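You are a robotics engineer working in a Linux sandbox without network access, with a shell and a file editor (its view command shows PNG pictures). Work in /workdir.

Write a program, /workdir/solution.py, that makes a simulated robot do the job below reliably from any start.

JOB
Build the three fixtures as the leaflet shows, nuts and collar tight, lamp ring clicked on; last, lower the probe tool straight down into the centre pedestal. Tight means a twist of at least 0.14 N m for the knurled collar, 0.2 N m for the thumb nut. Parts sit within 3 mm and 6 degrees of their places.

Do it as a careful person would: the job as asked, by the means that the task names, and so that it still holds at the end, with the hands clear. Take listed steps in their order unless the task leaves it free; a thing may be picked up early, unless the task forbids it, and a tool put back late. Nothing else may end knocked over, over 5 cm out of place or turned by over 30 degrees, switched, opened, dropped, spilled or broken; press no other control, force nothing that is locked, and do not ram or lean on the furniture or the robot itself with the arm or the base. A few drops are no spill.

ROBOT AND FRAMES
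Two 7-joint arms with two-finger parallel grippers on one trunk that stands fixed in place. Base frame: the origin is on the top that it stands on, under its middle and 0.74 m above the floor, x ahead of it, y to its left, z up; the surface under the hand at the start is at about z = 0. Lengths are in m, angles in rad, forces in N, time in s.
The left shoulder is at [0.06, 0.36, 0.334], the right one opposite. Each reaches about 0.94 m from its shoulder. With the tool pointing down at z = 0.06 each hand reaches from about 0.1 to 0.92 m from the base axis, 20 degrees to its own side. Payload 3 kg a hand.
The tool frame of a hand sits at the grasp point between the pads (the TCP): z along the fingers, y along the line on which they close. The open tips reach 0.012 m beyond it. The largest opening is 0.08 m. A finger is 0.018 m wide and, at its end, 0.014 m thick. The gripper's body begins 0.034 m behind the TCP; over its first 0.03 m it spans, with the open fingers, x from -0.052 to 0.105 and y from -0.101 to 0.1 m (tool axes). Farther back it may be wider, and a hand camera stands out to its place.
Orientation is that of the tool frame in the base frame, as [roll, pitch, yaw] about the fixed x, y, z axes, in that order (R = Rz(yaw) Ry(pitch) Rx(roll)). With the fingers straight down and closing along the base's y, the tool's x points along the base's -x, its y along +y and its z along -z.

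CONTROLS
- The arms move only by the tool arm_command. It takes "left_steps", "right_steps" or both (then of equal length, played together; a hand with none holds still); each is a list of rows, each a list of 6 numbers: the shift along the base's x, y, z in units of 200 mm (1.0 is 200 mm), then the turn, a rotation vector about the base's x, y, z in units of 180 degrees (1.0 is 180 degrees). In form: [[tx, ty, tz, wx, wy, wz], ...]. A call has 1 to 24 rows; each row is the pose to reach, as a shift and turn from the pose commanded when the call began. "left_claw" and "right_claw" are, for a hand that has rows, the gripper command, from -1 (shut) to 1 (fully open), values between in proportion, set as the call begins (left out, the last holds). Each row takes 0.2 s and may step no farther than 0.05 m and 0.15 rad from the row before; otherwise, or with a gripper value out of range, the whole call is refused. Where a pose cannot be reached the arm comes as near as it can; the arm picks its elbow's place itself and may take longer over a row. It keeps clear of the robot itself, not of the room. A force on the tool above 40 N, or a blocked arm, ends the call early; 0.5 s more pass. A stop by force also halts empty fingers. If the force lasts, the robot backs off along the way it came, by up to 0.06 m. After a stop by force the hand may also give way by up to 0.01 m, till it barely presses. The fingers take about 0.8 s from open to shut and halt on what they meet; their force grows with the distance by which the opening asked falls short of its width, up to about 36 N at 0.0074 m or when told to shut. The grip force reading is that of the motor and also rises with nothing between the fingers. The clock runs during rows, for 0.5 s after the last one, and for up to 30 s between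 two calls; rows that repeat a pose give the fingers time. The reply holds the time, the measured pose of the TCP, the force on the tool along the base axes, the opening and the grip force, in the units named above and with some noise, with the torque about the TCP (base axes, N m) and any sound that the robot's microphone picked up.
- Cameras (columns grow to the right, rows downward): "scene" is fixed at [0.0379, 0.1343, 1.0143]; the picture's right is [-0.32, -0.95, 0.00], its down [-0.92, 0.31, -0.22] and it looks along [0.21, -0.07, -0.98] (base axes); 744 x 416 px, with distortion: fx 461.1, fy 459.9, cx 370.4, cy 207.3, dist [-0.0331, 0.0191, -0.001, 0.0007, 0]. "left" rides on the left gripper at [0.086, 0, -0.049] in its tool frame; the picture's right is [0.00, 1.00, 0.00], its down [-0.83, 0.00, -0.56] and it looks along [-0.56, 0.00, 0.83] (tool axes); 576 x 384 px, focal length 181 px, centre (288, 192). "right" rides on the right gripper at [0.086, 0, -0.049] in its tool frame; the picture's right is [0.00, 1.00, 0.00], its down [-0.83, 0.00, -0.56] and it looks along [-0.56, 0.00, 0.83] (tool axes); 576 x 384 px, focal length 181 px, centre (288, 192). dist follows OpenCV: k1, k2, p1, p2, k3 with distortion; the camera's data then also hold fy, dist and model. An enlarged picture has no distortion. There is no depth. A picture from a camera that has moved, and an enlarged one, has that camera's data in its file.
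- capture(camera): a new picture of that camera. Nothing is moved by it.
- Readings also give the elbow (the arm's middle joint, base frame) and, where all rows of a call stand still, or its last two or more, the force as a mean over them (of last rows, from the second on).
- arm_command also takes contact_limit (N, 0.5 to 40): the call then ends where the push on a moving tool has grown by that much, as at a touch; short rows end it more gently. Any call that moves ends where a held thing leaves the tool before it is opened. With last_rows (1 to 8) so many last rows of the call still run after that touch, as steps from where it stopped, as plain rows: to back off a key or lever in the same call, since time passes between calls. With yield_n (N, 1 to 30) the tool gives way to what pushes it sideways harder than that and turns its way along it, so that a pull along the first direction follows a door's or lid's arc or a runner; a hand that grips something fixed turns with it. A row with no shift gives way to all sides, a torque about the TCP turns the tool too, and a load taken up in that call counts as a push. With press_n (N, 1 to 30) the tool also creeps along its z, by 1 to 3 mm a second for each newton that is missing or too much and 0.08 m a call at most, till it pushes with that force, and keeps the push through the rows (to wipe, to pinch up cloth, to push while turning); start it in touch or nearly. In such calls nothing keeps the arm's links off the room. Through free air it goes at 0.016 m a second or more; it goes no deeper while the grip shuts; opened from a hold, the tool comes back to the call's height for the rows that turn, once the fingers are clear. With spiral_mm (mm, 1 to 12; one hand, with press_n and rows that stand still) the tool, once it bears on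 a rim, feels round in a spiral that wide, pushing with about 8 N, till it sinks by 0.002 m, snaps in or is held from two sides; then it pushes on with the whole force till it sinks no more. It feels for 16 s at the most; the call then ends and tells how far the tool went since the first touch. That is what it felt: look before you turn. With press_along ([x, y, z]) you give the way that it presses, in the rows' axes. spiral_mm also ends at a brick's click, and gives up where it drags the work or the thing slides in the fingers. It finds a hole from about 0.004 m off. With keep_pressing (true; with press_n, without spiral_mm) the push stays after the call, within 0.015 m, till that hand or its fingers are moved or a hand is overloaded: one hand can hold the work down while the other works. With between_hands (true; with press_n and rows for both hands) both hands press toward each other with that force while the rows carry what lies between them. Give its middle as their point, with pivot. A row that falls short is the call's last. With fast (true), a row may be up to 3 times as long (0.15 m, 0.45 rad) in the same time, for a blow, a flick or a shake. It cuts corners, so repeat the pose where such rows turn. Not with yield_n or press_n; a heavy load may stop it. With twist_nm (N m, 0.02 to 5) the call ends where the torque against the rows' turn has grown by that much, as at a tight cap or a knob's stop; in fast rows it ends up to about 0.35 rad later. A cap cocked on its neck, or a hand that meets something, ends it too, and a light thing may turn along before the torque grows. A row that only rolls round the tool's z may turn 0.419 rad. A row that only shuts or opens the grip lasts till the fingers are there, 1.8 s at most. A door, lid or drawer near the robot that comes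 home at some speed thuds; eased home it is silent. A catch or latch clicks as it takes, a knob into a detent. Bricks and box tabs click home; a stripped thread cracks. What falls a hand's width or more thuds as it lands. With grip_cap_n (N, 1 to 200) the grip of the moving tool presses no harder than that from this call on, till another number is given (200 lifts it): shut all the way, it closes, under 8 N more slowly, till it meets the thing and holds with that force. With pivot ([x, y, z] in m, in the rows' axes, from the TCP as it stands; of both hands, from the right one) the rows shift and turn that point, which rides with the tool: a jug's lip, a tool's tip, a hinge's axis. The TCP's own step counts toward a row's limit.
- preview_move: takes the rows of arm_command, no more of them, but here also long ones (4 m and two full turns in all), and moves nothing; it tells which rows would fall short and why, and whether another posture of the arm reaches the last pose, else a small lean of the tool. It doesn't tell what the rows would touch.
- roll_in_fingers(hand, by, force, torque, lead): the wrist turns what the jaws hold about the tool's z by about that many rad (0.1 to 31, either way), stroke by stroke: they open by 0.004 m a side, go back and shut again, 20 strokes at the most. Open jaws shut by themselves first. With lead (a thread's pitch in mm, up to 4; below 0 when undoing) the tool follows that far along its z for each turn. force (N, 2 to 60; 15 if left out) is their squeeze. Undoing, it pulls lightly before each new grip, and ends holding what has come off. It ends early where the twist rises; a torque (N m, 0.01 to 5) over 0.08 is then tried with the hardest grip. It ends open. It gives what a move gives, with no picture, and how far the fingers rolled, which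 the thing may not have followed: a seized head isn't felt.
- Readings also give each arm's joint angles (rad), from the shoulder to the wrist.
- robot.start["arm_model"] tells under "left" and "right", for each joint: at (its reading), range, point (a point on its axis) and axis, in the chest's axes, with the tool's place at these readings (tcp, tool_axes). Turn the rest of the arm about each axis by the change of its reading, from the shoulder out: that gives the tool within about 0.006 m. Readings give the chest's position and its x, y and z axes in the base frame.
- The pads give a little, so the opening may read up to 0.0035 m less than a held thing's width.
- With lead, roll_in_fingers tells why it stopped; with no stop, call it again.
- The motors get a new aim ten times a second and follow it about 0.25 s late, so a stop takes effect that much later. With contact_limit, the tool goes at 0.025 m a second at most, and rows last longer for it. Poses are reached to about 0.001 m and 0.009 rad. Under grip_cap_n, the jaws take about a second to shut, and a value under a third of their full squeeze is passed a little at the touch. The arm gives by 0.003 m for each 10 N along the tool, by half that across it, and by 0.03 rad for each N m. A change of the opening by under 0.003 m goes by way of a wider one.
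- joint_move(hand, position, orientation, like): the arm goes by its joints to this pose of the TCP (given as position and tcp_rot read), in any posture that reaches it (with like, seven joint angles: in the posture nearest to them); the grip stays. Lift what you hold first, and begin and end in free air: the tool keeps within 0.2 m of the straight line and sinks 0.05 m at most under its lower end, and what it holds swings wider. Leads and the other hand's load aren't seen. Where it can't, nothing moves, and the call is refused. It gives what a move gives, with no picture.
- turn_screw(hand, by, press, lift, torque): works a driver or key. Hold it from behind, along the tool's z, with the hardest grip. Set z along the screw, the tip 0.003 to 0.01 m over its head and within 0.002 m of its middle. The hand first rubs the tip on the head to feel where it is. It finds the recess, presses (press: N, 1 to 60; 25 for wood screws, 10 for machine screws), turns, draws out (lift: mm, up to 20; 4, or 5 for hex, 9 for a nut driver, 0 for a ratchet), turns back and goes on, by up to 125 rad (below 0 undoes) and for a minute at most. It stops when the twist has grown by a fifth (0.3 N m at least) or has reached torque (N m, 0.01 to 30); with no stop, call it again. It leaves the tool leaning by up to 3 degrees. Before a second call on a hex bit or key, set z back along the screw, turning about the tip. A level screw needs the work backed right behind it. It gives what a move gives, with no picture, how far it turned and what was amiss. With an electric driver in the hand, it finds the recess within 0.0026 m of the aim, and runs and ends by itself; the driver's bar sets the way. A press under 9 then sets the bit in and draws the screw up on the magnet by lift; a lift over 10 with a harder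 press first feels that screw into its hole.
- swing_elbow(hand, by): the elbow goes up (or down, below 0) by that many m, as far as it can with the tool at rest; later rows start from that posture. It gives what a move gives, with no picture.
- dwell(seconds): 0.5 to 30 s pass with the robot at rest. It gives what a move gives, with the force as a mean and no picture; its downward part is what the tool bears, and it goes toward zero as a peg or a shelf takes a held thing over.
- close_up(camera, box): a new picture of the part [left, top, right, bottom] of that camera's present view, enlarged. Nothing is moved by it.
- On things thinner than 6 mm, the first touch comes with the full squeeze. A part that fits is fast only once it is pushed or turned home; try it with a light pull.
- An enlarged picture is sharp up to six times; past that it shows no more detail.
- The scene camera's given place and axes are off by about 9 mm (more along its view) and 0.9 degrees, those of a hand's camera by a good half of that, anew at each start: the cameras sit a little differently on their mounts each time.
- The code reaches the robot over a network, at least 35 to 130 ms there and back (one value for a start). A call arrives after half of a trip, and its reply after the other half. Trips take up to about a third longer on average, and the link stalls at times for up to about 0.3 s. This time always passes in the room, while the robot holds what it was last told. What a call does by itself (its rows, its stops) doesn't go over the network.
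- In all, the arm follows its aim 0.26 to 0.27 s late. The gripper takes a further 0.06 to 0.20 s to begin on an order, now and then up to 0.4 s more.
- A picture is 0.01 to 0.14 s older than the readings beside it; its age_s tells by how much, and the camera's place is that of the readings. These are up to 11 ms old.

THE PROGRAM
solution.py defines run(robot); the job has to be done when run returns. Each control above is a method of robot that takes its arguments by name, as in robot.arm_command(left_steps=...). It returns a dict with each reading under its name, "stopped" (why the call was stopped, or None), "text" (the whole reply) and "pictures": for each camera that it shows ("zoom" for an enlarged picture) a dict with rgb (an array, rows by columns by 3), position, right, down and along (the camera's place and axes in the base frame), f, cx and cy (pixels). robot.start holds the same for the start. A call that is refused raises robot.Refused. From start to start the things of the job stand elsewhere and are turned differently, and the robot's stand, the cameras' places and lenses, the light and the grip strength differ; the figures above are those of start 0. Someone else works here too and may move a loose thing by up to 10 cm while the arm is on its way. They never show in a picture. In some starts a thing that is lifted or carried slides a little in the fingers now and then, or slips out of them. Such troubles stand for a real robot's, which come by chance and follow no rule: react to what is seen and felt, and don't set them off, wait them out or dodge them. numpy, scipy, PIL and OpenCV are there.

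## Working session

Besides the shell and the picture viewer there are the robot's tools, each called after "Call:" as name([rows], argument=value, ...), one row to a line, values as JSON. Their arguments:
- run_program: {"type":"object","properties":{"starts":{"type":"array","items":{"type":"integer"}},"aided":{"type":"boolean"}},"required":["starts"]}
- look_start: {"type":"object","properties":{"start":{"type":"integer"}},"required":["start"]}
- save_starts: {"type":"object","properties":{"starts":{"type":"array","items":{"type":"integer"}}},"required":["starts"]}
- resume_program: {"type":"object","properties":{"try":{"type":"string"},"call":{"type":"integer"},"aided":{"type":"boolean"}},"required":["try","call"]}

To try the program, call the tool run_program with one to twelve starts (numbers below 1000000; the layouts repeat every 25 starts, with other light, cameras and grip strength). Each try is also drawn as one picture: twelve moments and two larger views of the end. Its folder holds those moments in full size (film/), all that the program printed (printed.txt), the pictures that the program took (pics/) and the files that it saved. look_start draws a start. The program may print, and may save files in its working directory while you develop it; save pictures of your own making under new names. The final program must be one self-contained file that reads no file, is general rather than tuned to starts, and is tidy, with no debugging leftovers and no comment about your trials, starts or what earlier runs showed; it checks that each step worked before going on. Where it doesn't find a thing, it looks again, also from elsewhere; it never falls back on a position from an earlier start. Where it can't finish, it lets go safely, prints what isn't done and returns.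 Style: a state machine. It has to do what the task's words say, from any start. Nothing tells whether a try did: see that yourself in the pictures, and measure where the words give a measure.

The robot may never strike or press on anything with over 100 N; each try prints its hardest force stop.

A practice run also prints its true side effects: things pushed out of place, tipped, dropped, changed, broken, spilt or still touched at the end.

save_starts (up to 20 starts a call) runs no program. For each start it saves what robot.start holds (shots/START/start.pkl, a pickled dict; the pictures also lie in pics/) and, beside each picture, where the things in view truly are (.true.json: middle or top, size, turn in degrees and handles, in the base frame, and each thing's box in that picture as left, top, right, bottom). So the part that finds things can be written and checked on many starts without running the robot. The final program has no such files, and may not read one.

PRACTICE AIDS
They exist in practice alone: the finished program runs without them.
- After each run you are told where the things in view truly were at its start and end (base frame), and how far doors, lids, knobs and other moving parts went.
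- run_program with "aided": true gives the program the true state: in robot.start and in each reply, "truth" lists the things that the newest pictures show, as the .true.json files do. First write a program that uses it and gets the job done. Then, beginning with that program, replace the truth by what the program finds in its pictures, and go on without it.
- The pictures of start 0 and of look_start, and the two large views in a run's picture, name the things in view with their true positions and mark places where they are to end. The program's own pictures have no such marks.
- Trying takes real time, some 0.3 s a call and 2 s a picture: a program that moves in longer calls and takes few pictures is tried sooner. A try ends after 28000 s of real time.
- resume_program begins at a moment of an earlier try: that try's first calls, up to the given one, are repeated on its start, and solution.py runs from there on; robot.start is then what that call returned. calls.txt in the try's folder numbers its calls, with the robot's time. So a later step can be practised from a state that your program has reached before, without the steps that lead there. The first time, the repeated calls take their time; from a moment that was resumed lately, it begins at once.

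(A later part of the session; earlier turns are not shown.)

```bash
cd /workdir && cat src/g_job.py
```

```text
# ---------------------------------------------------------------- the job

State = Enum("State", "SURVEY CALIBRATE MAP NEXT_STEP SEARCH INSPECT PLAN APPROACH DRAG GRASP CARRY TAKE RECOVER "
                      "ALIGN INSERT SCREW CLICK RELEASE CHECK GIVE_UP RETIRE DONE")

# Camera places (x, y to the arm's own side, z) and leans from which an arm overlooks its half of the table.
LOOKOUTS = (((0.31, 0.27, 0.36), 20 * DEG), ((0.42, 0.37, 0.38), 30 * DEG), ((0.33, 0.12, 0.36), 20 * DEG))
TILES = [(left, top, left + 192, top + 128) for left in (96, 288) for top in (0, 128)]
# The order in which things are looked for, and the side of the table that is tried first.
INVENTORY = ((PARTS_RACK, 0), (TOOL_RACK, 1), (NUTS[0], 0), (NUTS[1], 1), (BLUE_RING, 0), (LAMP_RING, 0), (HOUSING, 1),
             (PEDESTAL, 1), (NEST, 1), (ROTARY, 0), (STEEL, 0), (STAND, 0), (CELL, 0), (COLLAR, 0))
# Half the side of a patch of table that is searched at once, and the middles of the patches that cover the table.
PATCH = 0.13
PATCHES = [np.array([x, y, 0]) for x in (0.13, 0.38, 0.62) for y in (-0.48, -0.24, 0, 0.24, 0.48)]
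# The share of its edges that confirms a part in one close view, and in two; and the fewest edge points that count.
SURE, LIKELY, FEWEST = 0.76, 0.57, 80
# By how much a carry may bend to the side, to stay low and over the free table.
BOWS = (0, 0.04, -0.04, 0.08, -0.08, 0.12, -0.12, 0.16, -0.16)
# How far the key turns in the core's slot before it takes the core along.
SLOT_PLAY = 6 * DEG
# How many setbacks, and how many plans in all, one step may take.
SETBACKS, ROUNDS = 12, 60


def on_table(point):
    return 0 < point[0] < 0.7 and abs(point[1]) < 0.62


class Job:
    """The state machine. Each state is the method of its name and returns the next state."""

    def __init__(self, robot):
        self.link = Link(robot)
        self.arms = [Arm(self.link, hand) for hand in HANDS]
        self.scene = Scene(self.arms)
        self.lookouts, self.tiles, self.overviews = iter(LOOKOUTS), {}, {}
        self.done, self.failures, self.rounds, self.fastened, self.problem = 0, 0, 0, False, ""
        self.chosen, self.held, self.unreachable, self.inspected, self.skew = None, None, [], False, 0.0
        self.patches, self.hints, self.leads, self.spots = [], [], [], []

    def run(self, state=State.SURVEY):
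        while state is not State.DONE:
            state = self.enter(state)

    def enter(self, state):
        return getattr(self, state.name.lower())()

    @property
    def step(self):
        return STEPS[self.done]

    @property
    def part(self):
        return self.step.part

    @property
    def arm(self):
        return self.chosen.arm

    def retry(self, problem, state):
        """Notes a setback and goes on in that state, unless there have been too many."""
        print(f"{self.part.name}: {problem}")
        self.failures, self.problem = self.failures + 1, problem
        return state if self.failures < SETBACKS else State.GIVE_UP

    def seek(self, centre=None):
        """Takes the part off the map and starts a search: round the centre with either arm, then all over the table."""
        known = self.scene.things.pop(self.part, None)
        self.hints, self.leads, self.spots = [self.scene.seat(self.step)] + ([known.pose] if known else []), [], []
        centre = (self.hints[-1].p if centre is None else centre) * [1, 1, 0]
        patches = sorted(PATCHES, key=lambda patch: np.linalg.norm(patch - centre))
        self.patches = [(centre, 0), (centre, 1)] + [(patch, rank) for rank in (0, 1) for patch in patches]
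        return State.SEARCH

    # ------------------------------------------------------------ moving and looking

    def travel(self, arm, *path, opening=None, rest=2):
        """Goes up, across and down to the first pose, ready for the others. Returns why it was stopped, or None."""
        load = (self.part, self.held) if self.held and arm is self.arm else None
        ways = [(True, BOWS), (True, [0]), (False, [0])] if load else [(False, [0]), (True, [0])]
        for number, (gentle, bows) in enumerate(ways * 2):
            if number == len(ways) and not self.sidestep(arm, load):
                break
            route = self.scene.route(arm, arm.aim, arm.joints, list(path), max(arm.opening, opening or 0), load, bows)
            if route is None:
                break
            goal = route.down[0], route.joints_over
            stopped = np.linalg.norm(route.up[-1].p - arm.aim.p) > 2 * MM and arm.move(*route.up, speed=0.12)
            stopped = stopped or (arm.glide(*goal, route.bow) if gentle else arm.swing(*goal))
            if not stopped and (len(path) == 1 or arm.can_follow(*route.down[1:], *path[1:])):
                return arm.move(*route.down[1:], opening=opening, rest=rest)
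            if stopped and stopped != NO_WAY:
                return stopped
        return NO_WAY

    def sidestep(self, arm, load):
        """Takes a hand that is close to the other arm a step away from it. Returns whether it did."""
        away, clear = unit((arm.aim.p - arm.other_arm) * [1, 1, 0]), self.scene.clearance(arm.opening, load)
        for rise, way in product((0.02, 0.06, 0.1), (0, 45, -45)) if arm.apart(arm.aim) < 0.1 else ():
            raised = arm.aim.shifted(UP * rise)
            steps = [raised, raised.shifted(turn(UP * way * DEG) @ away * 0.05)]
            if all(map(clear, steps)) and arm.can_follow(*steps):
                return not arm.move(*steps, speed=0.1)
        return False

    def park(self, arm):
        rest = hand_pose((0.36, 0.64 * arm.side, 0.28), 20 * DEG * arm.side)
        return self.travel(arm, rest, rest=0) if np.linalg.norm(arm.pose.p - rest.p) > 0.01 else None

    def make_way(self, arm):
        """Parks the other arm. Returns why that was stopped, or None."""
        return self.park(self.arms[arm is self.arms[0]])

    def overlook(self, arm, place, lean):
        """Pictures of the arm's half of the table from one of the lookouts."""
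        arm.move(arm.pose.shifted(UP * max(0.33 - arm.pose.p[2], 0)), arm.eye_at(np.multiply(place, (1, arm.side, 1)), 0, lean), rest=3)
        self.tiles[arm] = [arm.shoot(window) for window in TILES]

    def scan(self, arm, spot):
        """Views of the patch of table round the spot."""
        way, corners = spot - arm.base, np.array([(-1, -1, 0), (-1, 1, 0), (1, -1, 0), (1, 1, 0)]) * (PATCH + self.part.size) / 2
        far, clear = np.linalg.norm(way), self.scene.clearance(FULL_OPENING + 0.04)
        for radius in np.arange(np.clip(far, 0.22, max(far - 0.12, 0.36)), 0.2, -0.06):
            pose = arm.eye_at(arm.base + unit(way) * radius + UP * 0.3, arm.bearing(spot), 25 * DEG)
            if arm.apart(pose) > 0.03 and clear(pose) and not (self.make_way(arm) or self.travel(arm, pose, opening=FULL_OPENING, rest=3)):
                return self.masked([arm.view(arm.look(spot + middle + corners)) for middle in corners])
        return []

    def masked(self, views):
        return [masked(view, self.part, self.scene.others(self.part), self.scene.fittings) for view in views]

    def spot(self, kind, arm, zone=None):
        """Looks for a thing in the arm's newest overview and enters it in the scene."""
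        zone = np.array([(0.08, 0), (0.53, 0.52 * arm.side)]) if zone is None else zone
        finder = find_rack if kind in (PARTS_RACK, TOOL_RACK, STAND) else find_loose
        others = self.scene.others(kind, *{STAND: [STEEL], STEEL: [STAND]}.get(kind, ()))
        fit = finder(kind, [arm.view(shot) for shot in self.tiles[arm]], zone, others)
        if fit:
            self.scene[kind] = fit.pose
            for part, u, z in SLOTS.get(kind, ()):
                self.scene[part] = fit.pose * Pose((u * MM, 0, z * MM))
        return bool(fit)

    def sight(self, arm, *things, margin=6 * MM):
        """A close view of these things (kind, pose)."""
        points = np.vstack([pose.to_world(kind.skin[::5]) for kind, pose in things])
        return arm.view(arm.look(np.vstack([points + offset for offset in step_grid((margin, margin), (margin, margin), 0)])))

    def refine(self, kind, guess, views, shift, also=()):
        """The pose of a resting thing that may be so far from the guess."""
        views = [view.behind(self.scene.blockers(kind, guess.p) + list(also)) for view in views]
        swing = min(shift / kind.reach, 6 * DEG) if kind.period or guess.tilt > 30 * DEG else 0
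        steps = step_grid((shift, 0.75 * MM), (shift, 0.75 * MM), 0, 0, 0, swing and (swing, 1.5 * DEG))
        spread = [shift, shift, 0.15 * MM, 0.003, 0.003, swing]
        return search_shape(kind.shape, guess, views, steps, spread, pivot=guess.to_world(kind.middle), keep=2)

    def recognise(self, guesses, views, shift):
        """The best fit of the part near one of the guesses, of which the first is the likeliest."""
        fits = [self.refine(self.part, guess, views, shift) for guess in guesses]
        return max(fits, key=lambda fit: fit.evidence + 0.02 * fit.count * (fit is fits[0]))

    def slanted(self, guess, views):
        """The fit of the part if it lies on or against another thing."""
        start = Pose.level(guess.p, guess.yaw) if guess.tilt < 30 * DEG else guess
        return find_slanted(self.part, start.shifted(UP * 4 * MM), views, 7.5 * MM, 24 * DEG, 6)

    def in_hand(self, view):
        """The held part's fit."""
        guess, shape, frame = view.hand * self.held, self.part.shape, (view.hand.R, view.hand.p)
        spread = np.array([0.5 * MM, 0.25 * MM, 0.3 * MM, 0.004, 0.01, 0.004 * bool(self.part.period)])
        firm = fit_shape(shape, guess, [view], spread, 1.2 * MM, *frame)
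        steps = step_grid((4 * MM, MM), 0, (8 * MM, MM), 0, (12 * DEG, 3 * DEG), 0)
        slid = search_shape(shape, guess, [view], steps, spread * [2, 1, 10, 1, 6, 1], *frame)
        return slid if slid.support > firm.support + 0.25 else firm

    def in_both_views(self, guess, views):
        """The fit of a part that one hand holds up to the other."""
        hand = self.arm.pose
        steps = step_grid((6 * MM, 1.5 * MM), (1.5 * MM, 1.5 * MM), (6 * MM, 1.5 * MM), 0, (16 * DEG, 4 * DEG), 0)
        return search_shape(self.part.shape, guess, views, steps, [2 * MM, MM, 2 * MM, 0.02, 0.06, 0.02], hand.R, hand.p)

    def holding(self):
        return self.chosen.grip.fits(self.arm.opening)

    # ------------------------------------------------------------ getting to know the table

    def place_leaflet(self):
        self.scene[LEAFLET] = find_leaflet([arm.view(shot) for arm, shot in self.overviews.items()], self.scene[BASE_PLATE]).pose

    def survey(self):
        """Looks over the table from the next lookout, to find the base plate and the leaflet."""
        lookout = next(self.lookouts, None)
        if lookout is None:
            self.problem = "the base plate was not made out"
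            return State.GIVE_UP
        for arm in self.arms:
            self.overlook(arm, *lookout)
            self.overviews[arm] = arm.shoot()
            arm.shots.append(self.overviews[arm])
        plate = find_plate([arm.view(shot) for arm, shot in self.overviews.items()])
        if plate is None:
            return State.SURVEY
        self.scene[BASE_PLATE] = plate
        self.place_leaflet()
        return State.CALIBRATE

    def calibrate(self):
        plates = []
        for arm in self.arms:
            self.make_way(arm)
            plate, shots = self.scene[BASE_PLATE], []
            row = plate.R[:, 0] * np.sign(plate.R[1, 0]) * arm.side
            for along, roll in ((0.12, 50), (0, 50), (0, -50), (0, -150), (-0.12, -60)):
                point = plate.p + along * row + UP * 0.115
                pose = hand_pose(point, arm.bearing(point) + roll * DEG * arm.side)
                arm.move(*([] if shots else [pose.shifted(UP * 0.06)]), pose, rest=3)
                shots.append(arm.shoot((156, 62, 420, 238)))
            arm.shots += shots
            arm.match_readings()
            result = calibrate([arm.view(shot) for shot in shots], plate)
            arm.move(arm.pose.shifted(UP * 0.08))
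            if result is None:
                return State.SURVEY
            arm.mount, self.scene[BASE_PLATE] = result
            plates.append(result[1])
        self.scene[BASE_PLATE] = Pose.level((plates[0].p + plates[1].p) / 2, plates[0].yaw + wrap(plates[1].yaw - plates[0].yaw) / 2)
        return State.MAP

    def map(self):
        self.place_leaflet()
        for kind, side in INVENTORY:
            if not self.spot(kind, self.arms[side]) and kind is not STAND:
                self.spot(kind, self.arms[1 - side])
        return State.NEXT_STEP

    # ------------------------------------------------------------ fetching a part

    def next_step(self):
        if self.done == len(STEPS):
            return State.RETIRE
        self.failures, self.rounds, self.unreachable, self.inspected = 0, 0, [], False
        self.fastened = not self.step.thread
        if self.part not in self.scene.things:
            return self.seek()
        return State.INSPECT if self.part is STEEL else State.PLAN

    def search(self):
        """Follows up the next lead, or scans the next patch of table for new ones."""
        part = self.part
        if self.leads:
            self.scene[part] = self.leads.pop(0)
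            return State.INSPECT
        if not self.patches:
            self.problem = "it was not found"
            return State.GIVE_UP
        spot, rank = self.patches.pop(0)
        views, rated = self.scan(sorted(self.arms, key=lambda arm: np.linalg.norm(spot - arm.base))[rank], spot), []
        for fit in filter(None, self.sightings(views, spot)) if views else ():
            if fit.support > LIKELY - 0.02 and fit.count > FEWEST:
                rated.append((-merit(part, fit, views), fit.pose))
                if rated[-1][0] < -SURE - 0.5:
                    break
        for pose in easiest(rated):
            middle = pose.to_world(part.middle)
            if len(self.leads) < 4 and all(np.linalg.norm(lead.to_world(part.middle) - middle) > 0.012 for lead in self.leads):
                self.leads.append(pose)
        return State.SEARCH

    def sightings(self, views, spot):
        """Fits of the part in the views of the patch round the spot: where it was, standing, lying, and as a mere shape."""
        part, others = self.part, self.scene.others(*[STAND] * (self.part is STEEL))
        yield from (self.refine(part, hint, views, 3 * MM) for hint in self.hints if np.abs(hint.p - spot)[:2].max() < 1.3 * PATCH)
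        zone = spot[:2] + [[-PATCH], [PATCH]]
        yield find_loose(part, views, zone, others)
        yield from propped_fits(part, candidates(part, views, zone, 14 * MM), views, others)
        for rest in part.rests[1:]:
            yield from propped_fits(part, easiest(chain(*(lying_candidates(part, rest, view) for view in views))), views, others)
        for point in strange_spots(part, views, spot, 1.3 * PATCH)[:2]:
< truncated lines 279-288 >
...ws and unit((pose * CAMERA).p - middle) @ unit(views[0].camera.p - middle) > np.cos(35 * DEG):
                continue
            if not (self.make_way(arm) or self.travel(arm, pose, opening=0.04 + CLEARANCE)):
                frame = step_grid((1, 1), (1, 1), 0) @ (pose * CAMERA).R.T * (part.reach + 14 * MM)
                views.append(arm.view(arm.look(middle + frame)))
        fit = self.measure(guess, self.masked(views)) if views else None
        if fit and fit.support > (LIKELY if len(views) == 2 else SURE - 0.06) and fit.count > FEWEST:
            self.scene[part], self.patches, self.inspected = fit.pose, [], True
            return State.PLAN
        if not self.patches:
            return self.retry("it is not where it was", self.seek())
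        del self.scene.things[part]
        return State.SEARCH

    def measure(self, guess, views):
        """The best fit of the part near the guess. The less orderly it lies, the better the views have to confirm that."""
        part = self.part
        fit = self.recognise(lookalikes(part, guess), views, 6 * MM)
        views = [view.behind(self.scene.blockers(part, guess.p)) for view in views]
        for finder in (lambda: self.slanted(fit.pose, views), lambda: self.tumbled(guess, views) if fit.support < SURE else fit):
            free = finder()
            if merit(part, free, views) > merit(part, fit, views) + 0.08 and part.lowest(free.pose) > -2 * MM:
                fit = free
        return fit

    def tumbled(self, guess, views):
        middle = guess.to_world(self.part.middle)
        return find_tumbled(self.part, np.r_[middle[:2], max(middle[2], 16 * MM)], views)

    def feasible(self, plan):
        """Whether the arm has a way to the part and on to its goal."""
        arm, opening = plan.arm, plan.grip.width + CLEARANCE
        pick = self.scene[self.part] * plan.grip.pose
        if any(arm is other and np.linalg.norm(turn_of(pose.R.T @ pick.R)) < 4 * DEG and np.linalg.norm(pose.p - pick.p) < 8 * MM
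               for other, pose in self.unreachable):
            return False
        way = self.scene.route(arm, arm.aim, arm.joints, self.descent(plan), opening)
        return bool(way and (plan.purpose is Purpose.DRAG or self.scene.route(
            arm, pick, way.joints_at_end, self.delivery(plan, plan.grip.pose), opening, (self.part, plan.grip.pose.inv()))))

    def descent(self, plan):
        """The hand's last poses on its way to the part."""
        pick = self.scene[self.part] * plan.grip.pose
        return [pick * HOVER, pick] + [plan.goal * plan.grip.pose] * (plan.purpose is Purpose.DRAG)

    def delivery(self, plan, grip):
        """The hand's last poses on the part's way to its goal."""
        lift = {Purpose.SEAT: self.step.depth + 16 * MM, Purpose.FETCH: 14 * MM, Purpose.PASS: 0}[plan.purpose]
        return [(plan.goal * grip).shifted(UP * lift), plan.goal * grip]

    def seated(self, pose, above=0.0):
        """Whether a part at this pose is in its seat, or no more than so far above it. Tools may lean in their holes."""
        error = self.scene.seat(self.step).inv() * pose
        swing = abs(wrap(error.yaw, self.part.period)) if self.part.period else 0
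        play = 2 if self.part in TOOLS else 1
        return (np.linalg.norm(error.p[:2]) < 2.3 * MM * play and -2.3 * MM < error.p[2] < 2.3 * MM + above
                and swing < 4.5 * DEG and error.tilt < 4.5 * DEG * play)

    def plan(self):
        if self.fastened and self.seated(self.scene[self.part]):
            self.done += 1
            return State.NEXT_STEP
        self.rounds += 1
        self.chosen = next(filter(self.feasible, Planner(self.scene, self.step).plans()), None)
        if self.chosen and self.rounds <= ROUNDS:
            return State.APPROACH
        self.unreachable, self.failures = [], self.failures + 2
        return self.retry("there is no way to grip it", State.INSPECT)

    def approach(self):
        """Brings the hand over the part and takes a close look at it."""
        guess, grip = self.scene[self.part], self.chosen.grip
        stopped = self.make_way(self.arm) or self.travel(self.arm, *self.descent(self.chosen), opening=grip.width + CLEARANCE)
        if stopped:
            self.unreachable.append((self.arm, guess * grip.pose))
            return State.PLAN if stopped == NO_WAY else self.retry(f"the arm did not get there ({stopped})", State.PLAN)
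        fit = self.recognise(spins(self.part, guess), [self.sight(self.arm, (self.part, guess))], 6 * MM)
        if fit.support < (LIKELY - 0.08 if self.inspected else SURE):
            return State.INSPECT if fit.support > 0.3 or self.inspected else self.retry("it is not where it was", self.seek())
        self.scene[self.part] = fit.pose
        if np.linalg.norm(turn_of(fit.pose.R @ guess.R.T)) > 10 * DEG:
            return State.PLAN
        if self.chosen.purpose is Purpose.DRAG:
            return State.DRAG
        if self.scene.effort(self.arm, fit.pose, grip, self.scene.obstacles(self.part, near=fit.pose.p)) == np.inf:
            return State.PLAN
        return State.GRASP

    def drag(self):
        """Slides the part along, under the fingertips or ahead of one. It may lag or stray, so it is then looked for anew."""
        arm, pose = self.arm, self.scene[self.part]
        start, shift = pose * self.chosen.grip.pose, (self.chosen.goal.p - pose.p) * [1, 1, 0]
        arm.settle(start * Pose(UP * 12 * MM), start.R[:, 2])
        press = dict(press_n=5, press_along=[0, 0, -1]) if arm.touch(start, 3) else {}
        stopped = arm.move(arm.aim.shifted(shift), speed=0.025, rest=1, contact_limit=14, **press)
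        clear = arm.aim.shifted(unit(UP - unit(shift)) * 6 * MM)
        arm.move(clear, clear * HOVER, speed=0.08, rest=2)
        self.unreachable.append((arm, start))
        state = self.seek(pose.p + shift / 2)
        return self.retry("it could not be slid", state) if stopped else state

    def close_on(self, arm, hand, grip):
        """Takes the part with the hand at this pose. Returns what went wrong, or None."""
        part, back = self.part, hand.R[:, 2]
        clear = (grip.pose.to_local(part.skin)[:, 2].max() + TIP + 3 * MM)
        arm.settle(hand.shifted(back * clear), back)
        if arm.touch(hand, 6) and np.linalg.norm(arm.pose.p - hand.p) > 2.2 * MM:
            return "the fingers met something on their way to it"
        arm.set_opening(0)
        return None if grip.fits(arm.opening) else "the fingers did not close on it"

    def back_off(self, arm, grip, by=HOVER):
        arm.set_opening(max(grip.width + CLEARANCE, arm.opening))
        arm.move(arm.pose * by, speed=0.08, rest=2)

    def grasp(self):
        arm, grip, pose = self.arm, self.chosen.grip, self.scene[self.part]
        problem = self.close_on(arm, pose * grip.pose, grip)
        if problem:
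            self.back_off(arm, grip)
            self.unreachable.append((arm, pose * grip.pose))
            return self.retry(problem, State.INSPECT)
        self.held = grip.pose.inv().shifted(arm.pose.to_local((pose * grip.pose).p) * [1, 0, 1])
        if self.step.thread and self.seated(pose, self.step.thread):
            return State.SCREW if self.step.twist else State.CLICK
        return State.CARRY

    def carry(self):
        path = self.delivery(self.chosen, self.held.inv())
        if self.travel(self.arm, *path) or not self.holding():
            return State.RECOVER
        if self.chosen.purpose is Purpose.FETCH:
            self.arm.touch(path[-1].shifted(-UP * MM), 3)
        return {Purpose.SEAT: State.ALIGN, Purpose.FETCH: State.RELEASE, Purpose.PASS: State.TAKE}[self.chosen.purpose]

    def take(self):
        """The other hand takes the part by its top, and the first lets go."""
        part, giver, sequel = self.part, self.arm, self.chosen.sequel
        taker, grip, guess = sequel.arm, sequel.grip, self.arm.pose * self.held
        if self.travel(taker, guess * grip.pose * STAND_OFF, guess * grip.pose, opening=grip.width + CLEARANCE):
            self.park(taker)
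            return State.RECOVER
        views = [self.sight(arm, (part, guess), margin=10 * MM) for arm in self.arms]
        views = [view.behind(other.blockers) for view, other in zip(views, views[::-1])]
        pose = self.in_both_views(guess, views).pose
        problem = self.close_on(taker, pose * grip.pose, grip) if self.holding() else "it is gone"
        loser = taker if problem else giver
        if not problem:
            self.held = grip.pose.inv().shifted(taker.pose.to_local((pose * grip.pose).p) * [1, 0, 1])
        self.back_off(loser, grip if problem else self.chosen.grip, STAND_OFF)
        self.chosen = self.chosen if problem else sequel
        self.park(loser)
        return State.RECOVER if problem or not self.holding() else State.CARRY

    def recover(self):
        """After a carry that went wrong: takes the part back, or looks for it if it has left the fingers."""
        arm, origin = self.arm, self.scene[self.part]
        if self.holding():
            self.unreachable.append((arm, origin * self.chosen.grip.pose))
            self.chosen = self.chosen._replace(goal=origin, purpose=Purpose.FETCH)
            return self.retry("the way was blocked", State.CARRY)
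        centre, self.held = (arm.pose * self.held).p, None
        arm.move(arm.pose * HOVER, speed=0.1)
        return self.retry("it slipped out of the fingers", self.seek(centre))

    # ------------------------------------------------------------ putting it in

    def align(self):
        """Measures the held part and its host in one picture."""
        step, arm, goal = self.step, self.arm, self.chosen.goal
        host = self.scene[step.host]
        on_plate = step.host is BASE_PLATE
        view = self.sight(arm, (self.part, arm.pose * self.held), (self.part, goal) if on_plate else (step.host, host))
        held = self.in_hand(view)
        self.held = view.hand.inv() * held.pose
        if not on_plate:
            fit = self.refine(step.host, host, [view], 2 * MM if step.host is CORE else MM, [(held.pose, self.part.shape)])
            if fit.support > LIKELY:
                self.scene[step.host] = fit.pose
        skew = wrap(self.scene[step.host].yaw - self.scene[BASE_PLATE].yaw, np.pi)
        self.skew = skew if step.host is CORE and abs(skew) > 2.5 * DEG else 0.0
        self.chosen = self.chosen._replace(goal=Pose(self.scene.seat(step).p, goal.R))
        return State.INSERT

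    def height(self):
        """How far the held part is above its goal."""
        return (self.arm.pose * self.held).p[2] - self.chosen.goal.p[2]

    def insert(self):
        step, arm = self.step, self.arm
        seated, allowed = self.chosen.goal * Pose.level((0, 0, 0), self.skew) * self.held.inv(), step.thread + 2.2 * MM
        arm.settle(seated.shifted(UP * (step.depth + 1.5 * MM)))
        self.link.heard = ""
        arm.touch(seated.shifted(-UP * 6 * MM), 7)
        before = np.inf
        while self.holding() and allowed < self.height() < before - 1.5 * MM:
            before = self.height()
            arm.move(arm.aim, rest=2, press_n=10, press_along=[0, 0, -1], spiral_mm=min(2 + self.failures, 4))
        if not self.holding():
            return State.RECOVER
        if self.height() > allowed + (0 if step.thread else np.clip(step.depth - 5 * MM, 0, 4 * MM)):
            arm.move(self.delivery(self.chosen, self.held.inv())[0], speed=0.04, rest=2)
            return self.retry("it did not go in", State.ALIGN)
        if self.skew:
            turns = (-self.skew - np.sign(self.skew) * SLOT_PLAY, -self.skew)
            arm.move(*(arm.aim.shifted(UP * MM).turned(UP * angle, np.zeros(3)) for angle in turns), rest=2)
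        return State.SCREW if step.twist else State.CLICK if step.click else State.RELEASE

    def screw(self):
        """Starts the thread under a light push, then turns the part down, setting the fingers back after every few strokes."""
        arm, seated, twist = self.arm, self.chosen.goal * self.held.inv(), self.step.twist
        stroke = min(arm.roll(arm.aim) + (45 * arm.side + 145) * DEG, 145 * DEG)
        arm.move(arm.aim.turned(-UP * stroke, np.zeros(3)), press_n=4, press_along=[0, 0, -1], twist_nm=twist)
        arm.set_opening(self.chosen.grip.width + CLEARANCE)
        for _ in range(14):
            arm.move(Pose.level(seated.p + UP * MM, arm.pose.yaw), speed=0.03, rest=1)
            reply = self.link.call("roll_in_fingers", hand=arm.hand, by=10, force=20, torque=twist * 1.5, lead=1.0)
            arm.aim = arm.pose
            if reply["stopped"] or "stopped:" in reply["text"]:
                break
        self.fastened = "rose to the torque" in reply["text"]
        return State.RELEASE

    def click(self):
        """Presses the part home until it is heard to snap on, or holds against a light pull."""
        arm = self.arm
        if "snap" not in self.link.heard:
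            arm.move(arm.aim, rest=10, press_n=self.step.click, press_along=[0, 0, -1])
            arm.move(arm.aim, rest=4, press_n=1, press_along=[0, 0, -1])
        if "snap" not in self.link.heard and not arm.touch(arm.aim.shifted(UP * 5 * MM), 4):
            arm.move(self.delivery(self.chosen, self.held.inv())[0], speed=0.04, rest=2)
            return self.retry("it did not click on", State.ALIGN)
        self.fastened = True
        return State.RELEASE

    def release(self):
        goal = self.chosen.goal
        self.scene[self.part] = Pose(np.r_[(self.arm.pose * self.held).p[:2], goal.p[2]], goal.R)
        self.held, self.inspected = None, False
        self.back_off(self.arm, self.chosen.grip)
        return State.CHECK

    def check(self):
        """Looks at the part where it was left."""
        guess = self.scene[self.part]
        fit = self.refine(self.part, guess, [self.sight(self.arm, (self.part, guess))], 3 * MM)
        if fit.support < SURE or self.chosen.purpose is Purpose.SEAT and not self.seated(fit.pose):
            return State.INSPECT
        self.scene[self.part] = fit.pose
        return State.PLAN

    # ------------------------------------------------------------ ending

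    def give_up(self):
        """Puts back what the hand holds, and tells what is left to do."""
        if self.held and self.holding():
            place = self.scene[self.part] * self.held.inv()
            self.travel(self.arm, place.shifted(UP * 14 * MM))
            self.arm.touch(self.arm.aim.shifted(-UP * (self.arm.aim * self.held).p[2]), 3)
            self.arm.set_opening(self.chosen.grip.width + CLEARANCE)
        self.held = None
        print(f"Stopped at the {self.part.name}: {self.problem}.")
        print("Not done:", ", ".join(step.part.name for step in STEPS[self.done:]))
        return State.RETIRE

    def retire(self):
        for arm in self.arms:
            self.park(arm)
        return State.DONE


def run(robot):
    Job(robot).run()
```

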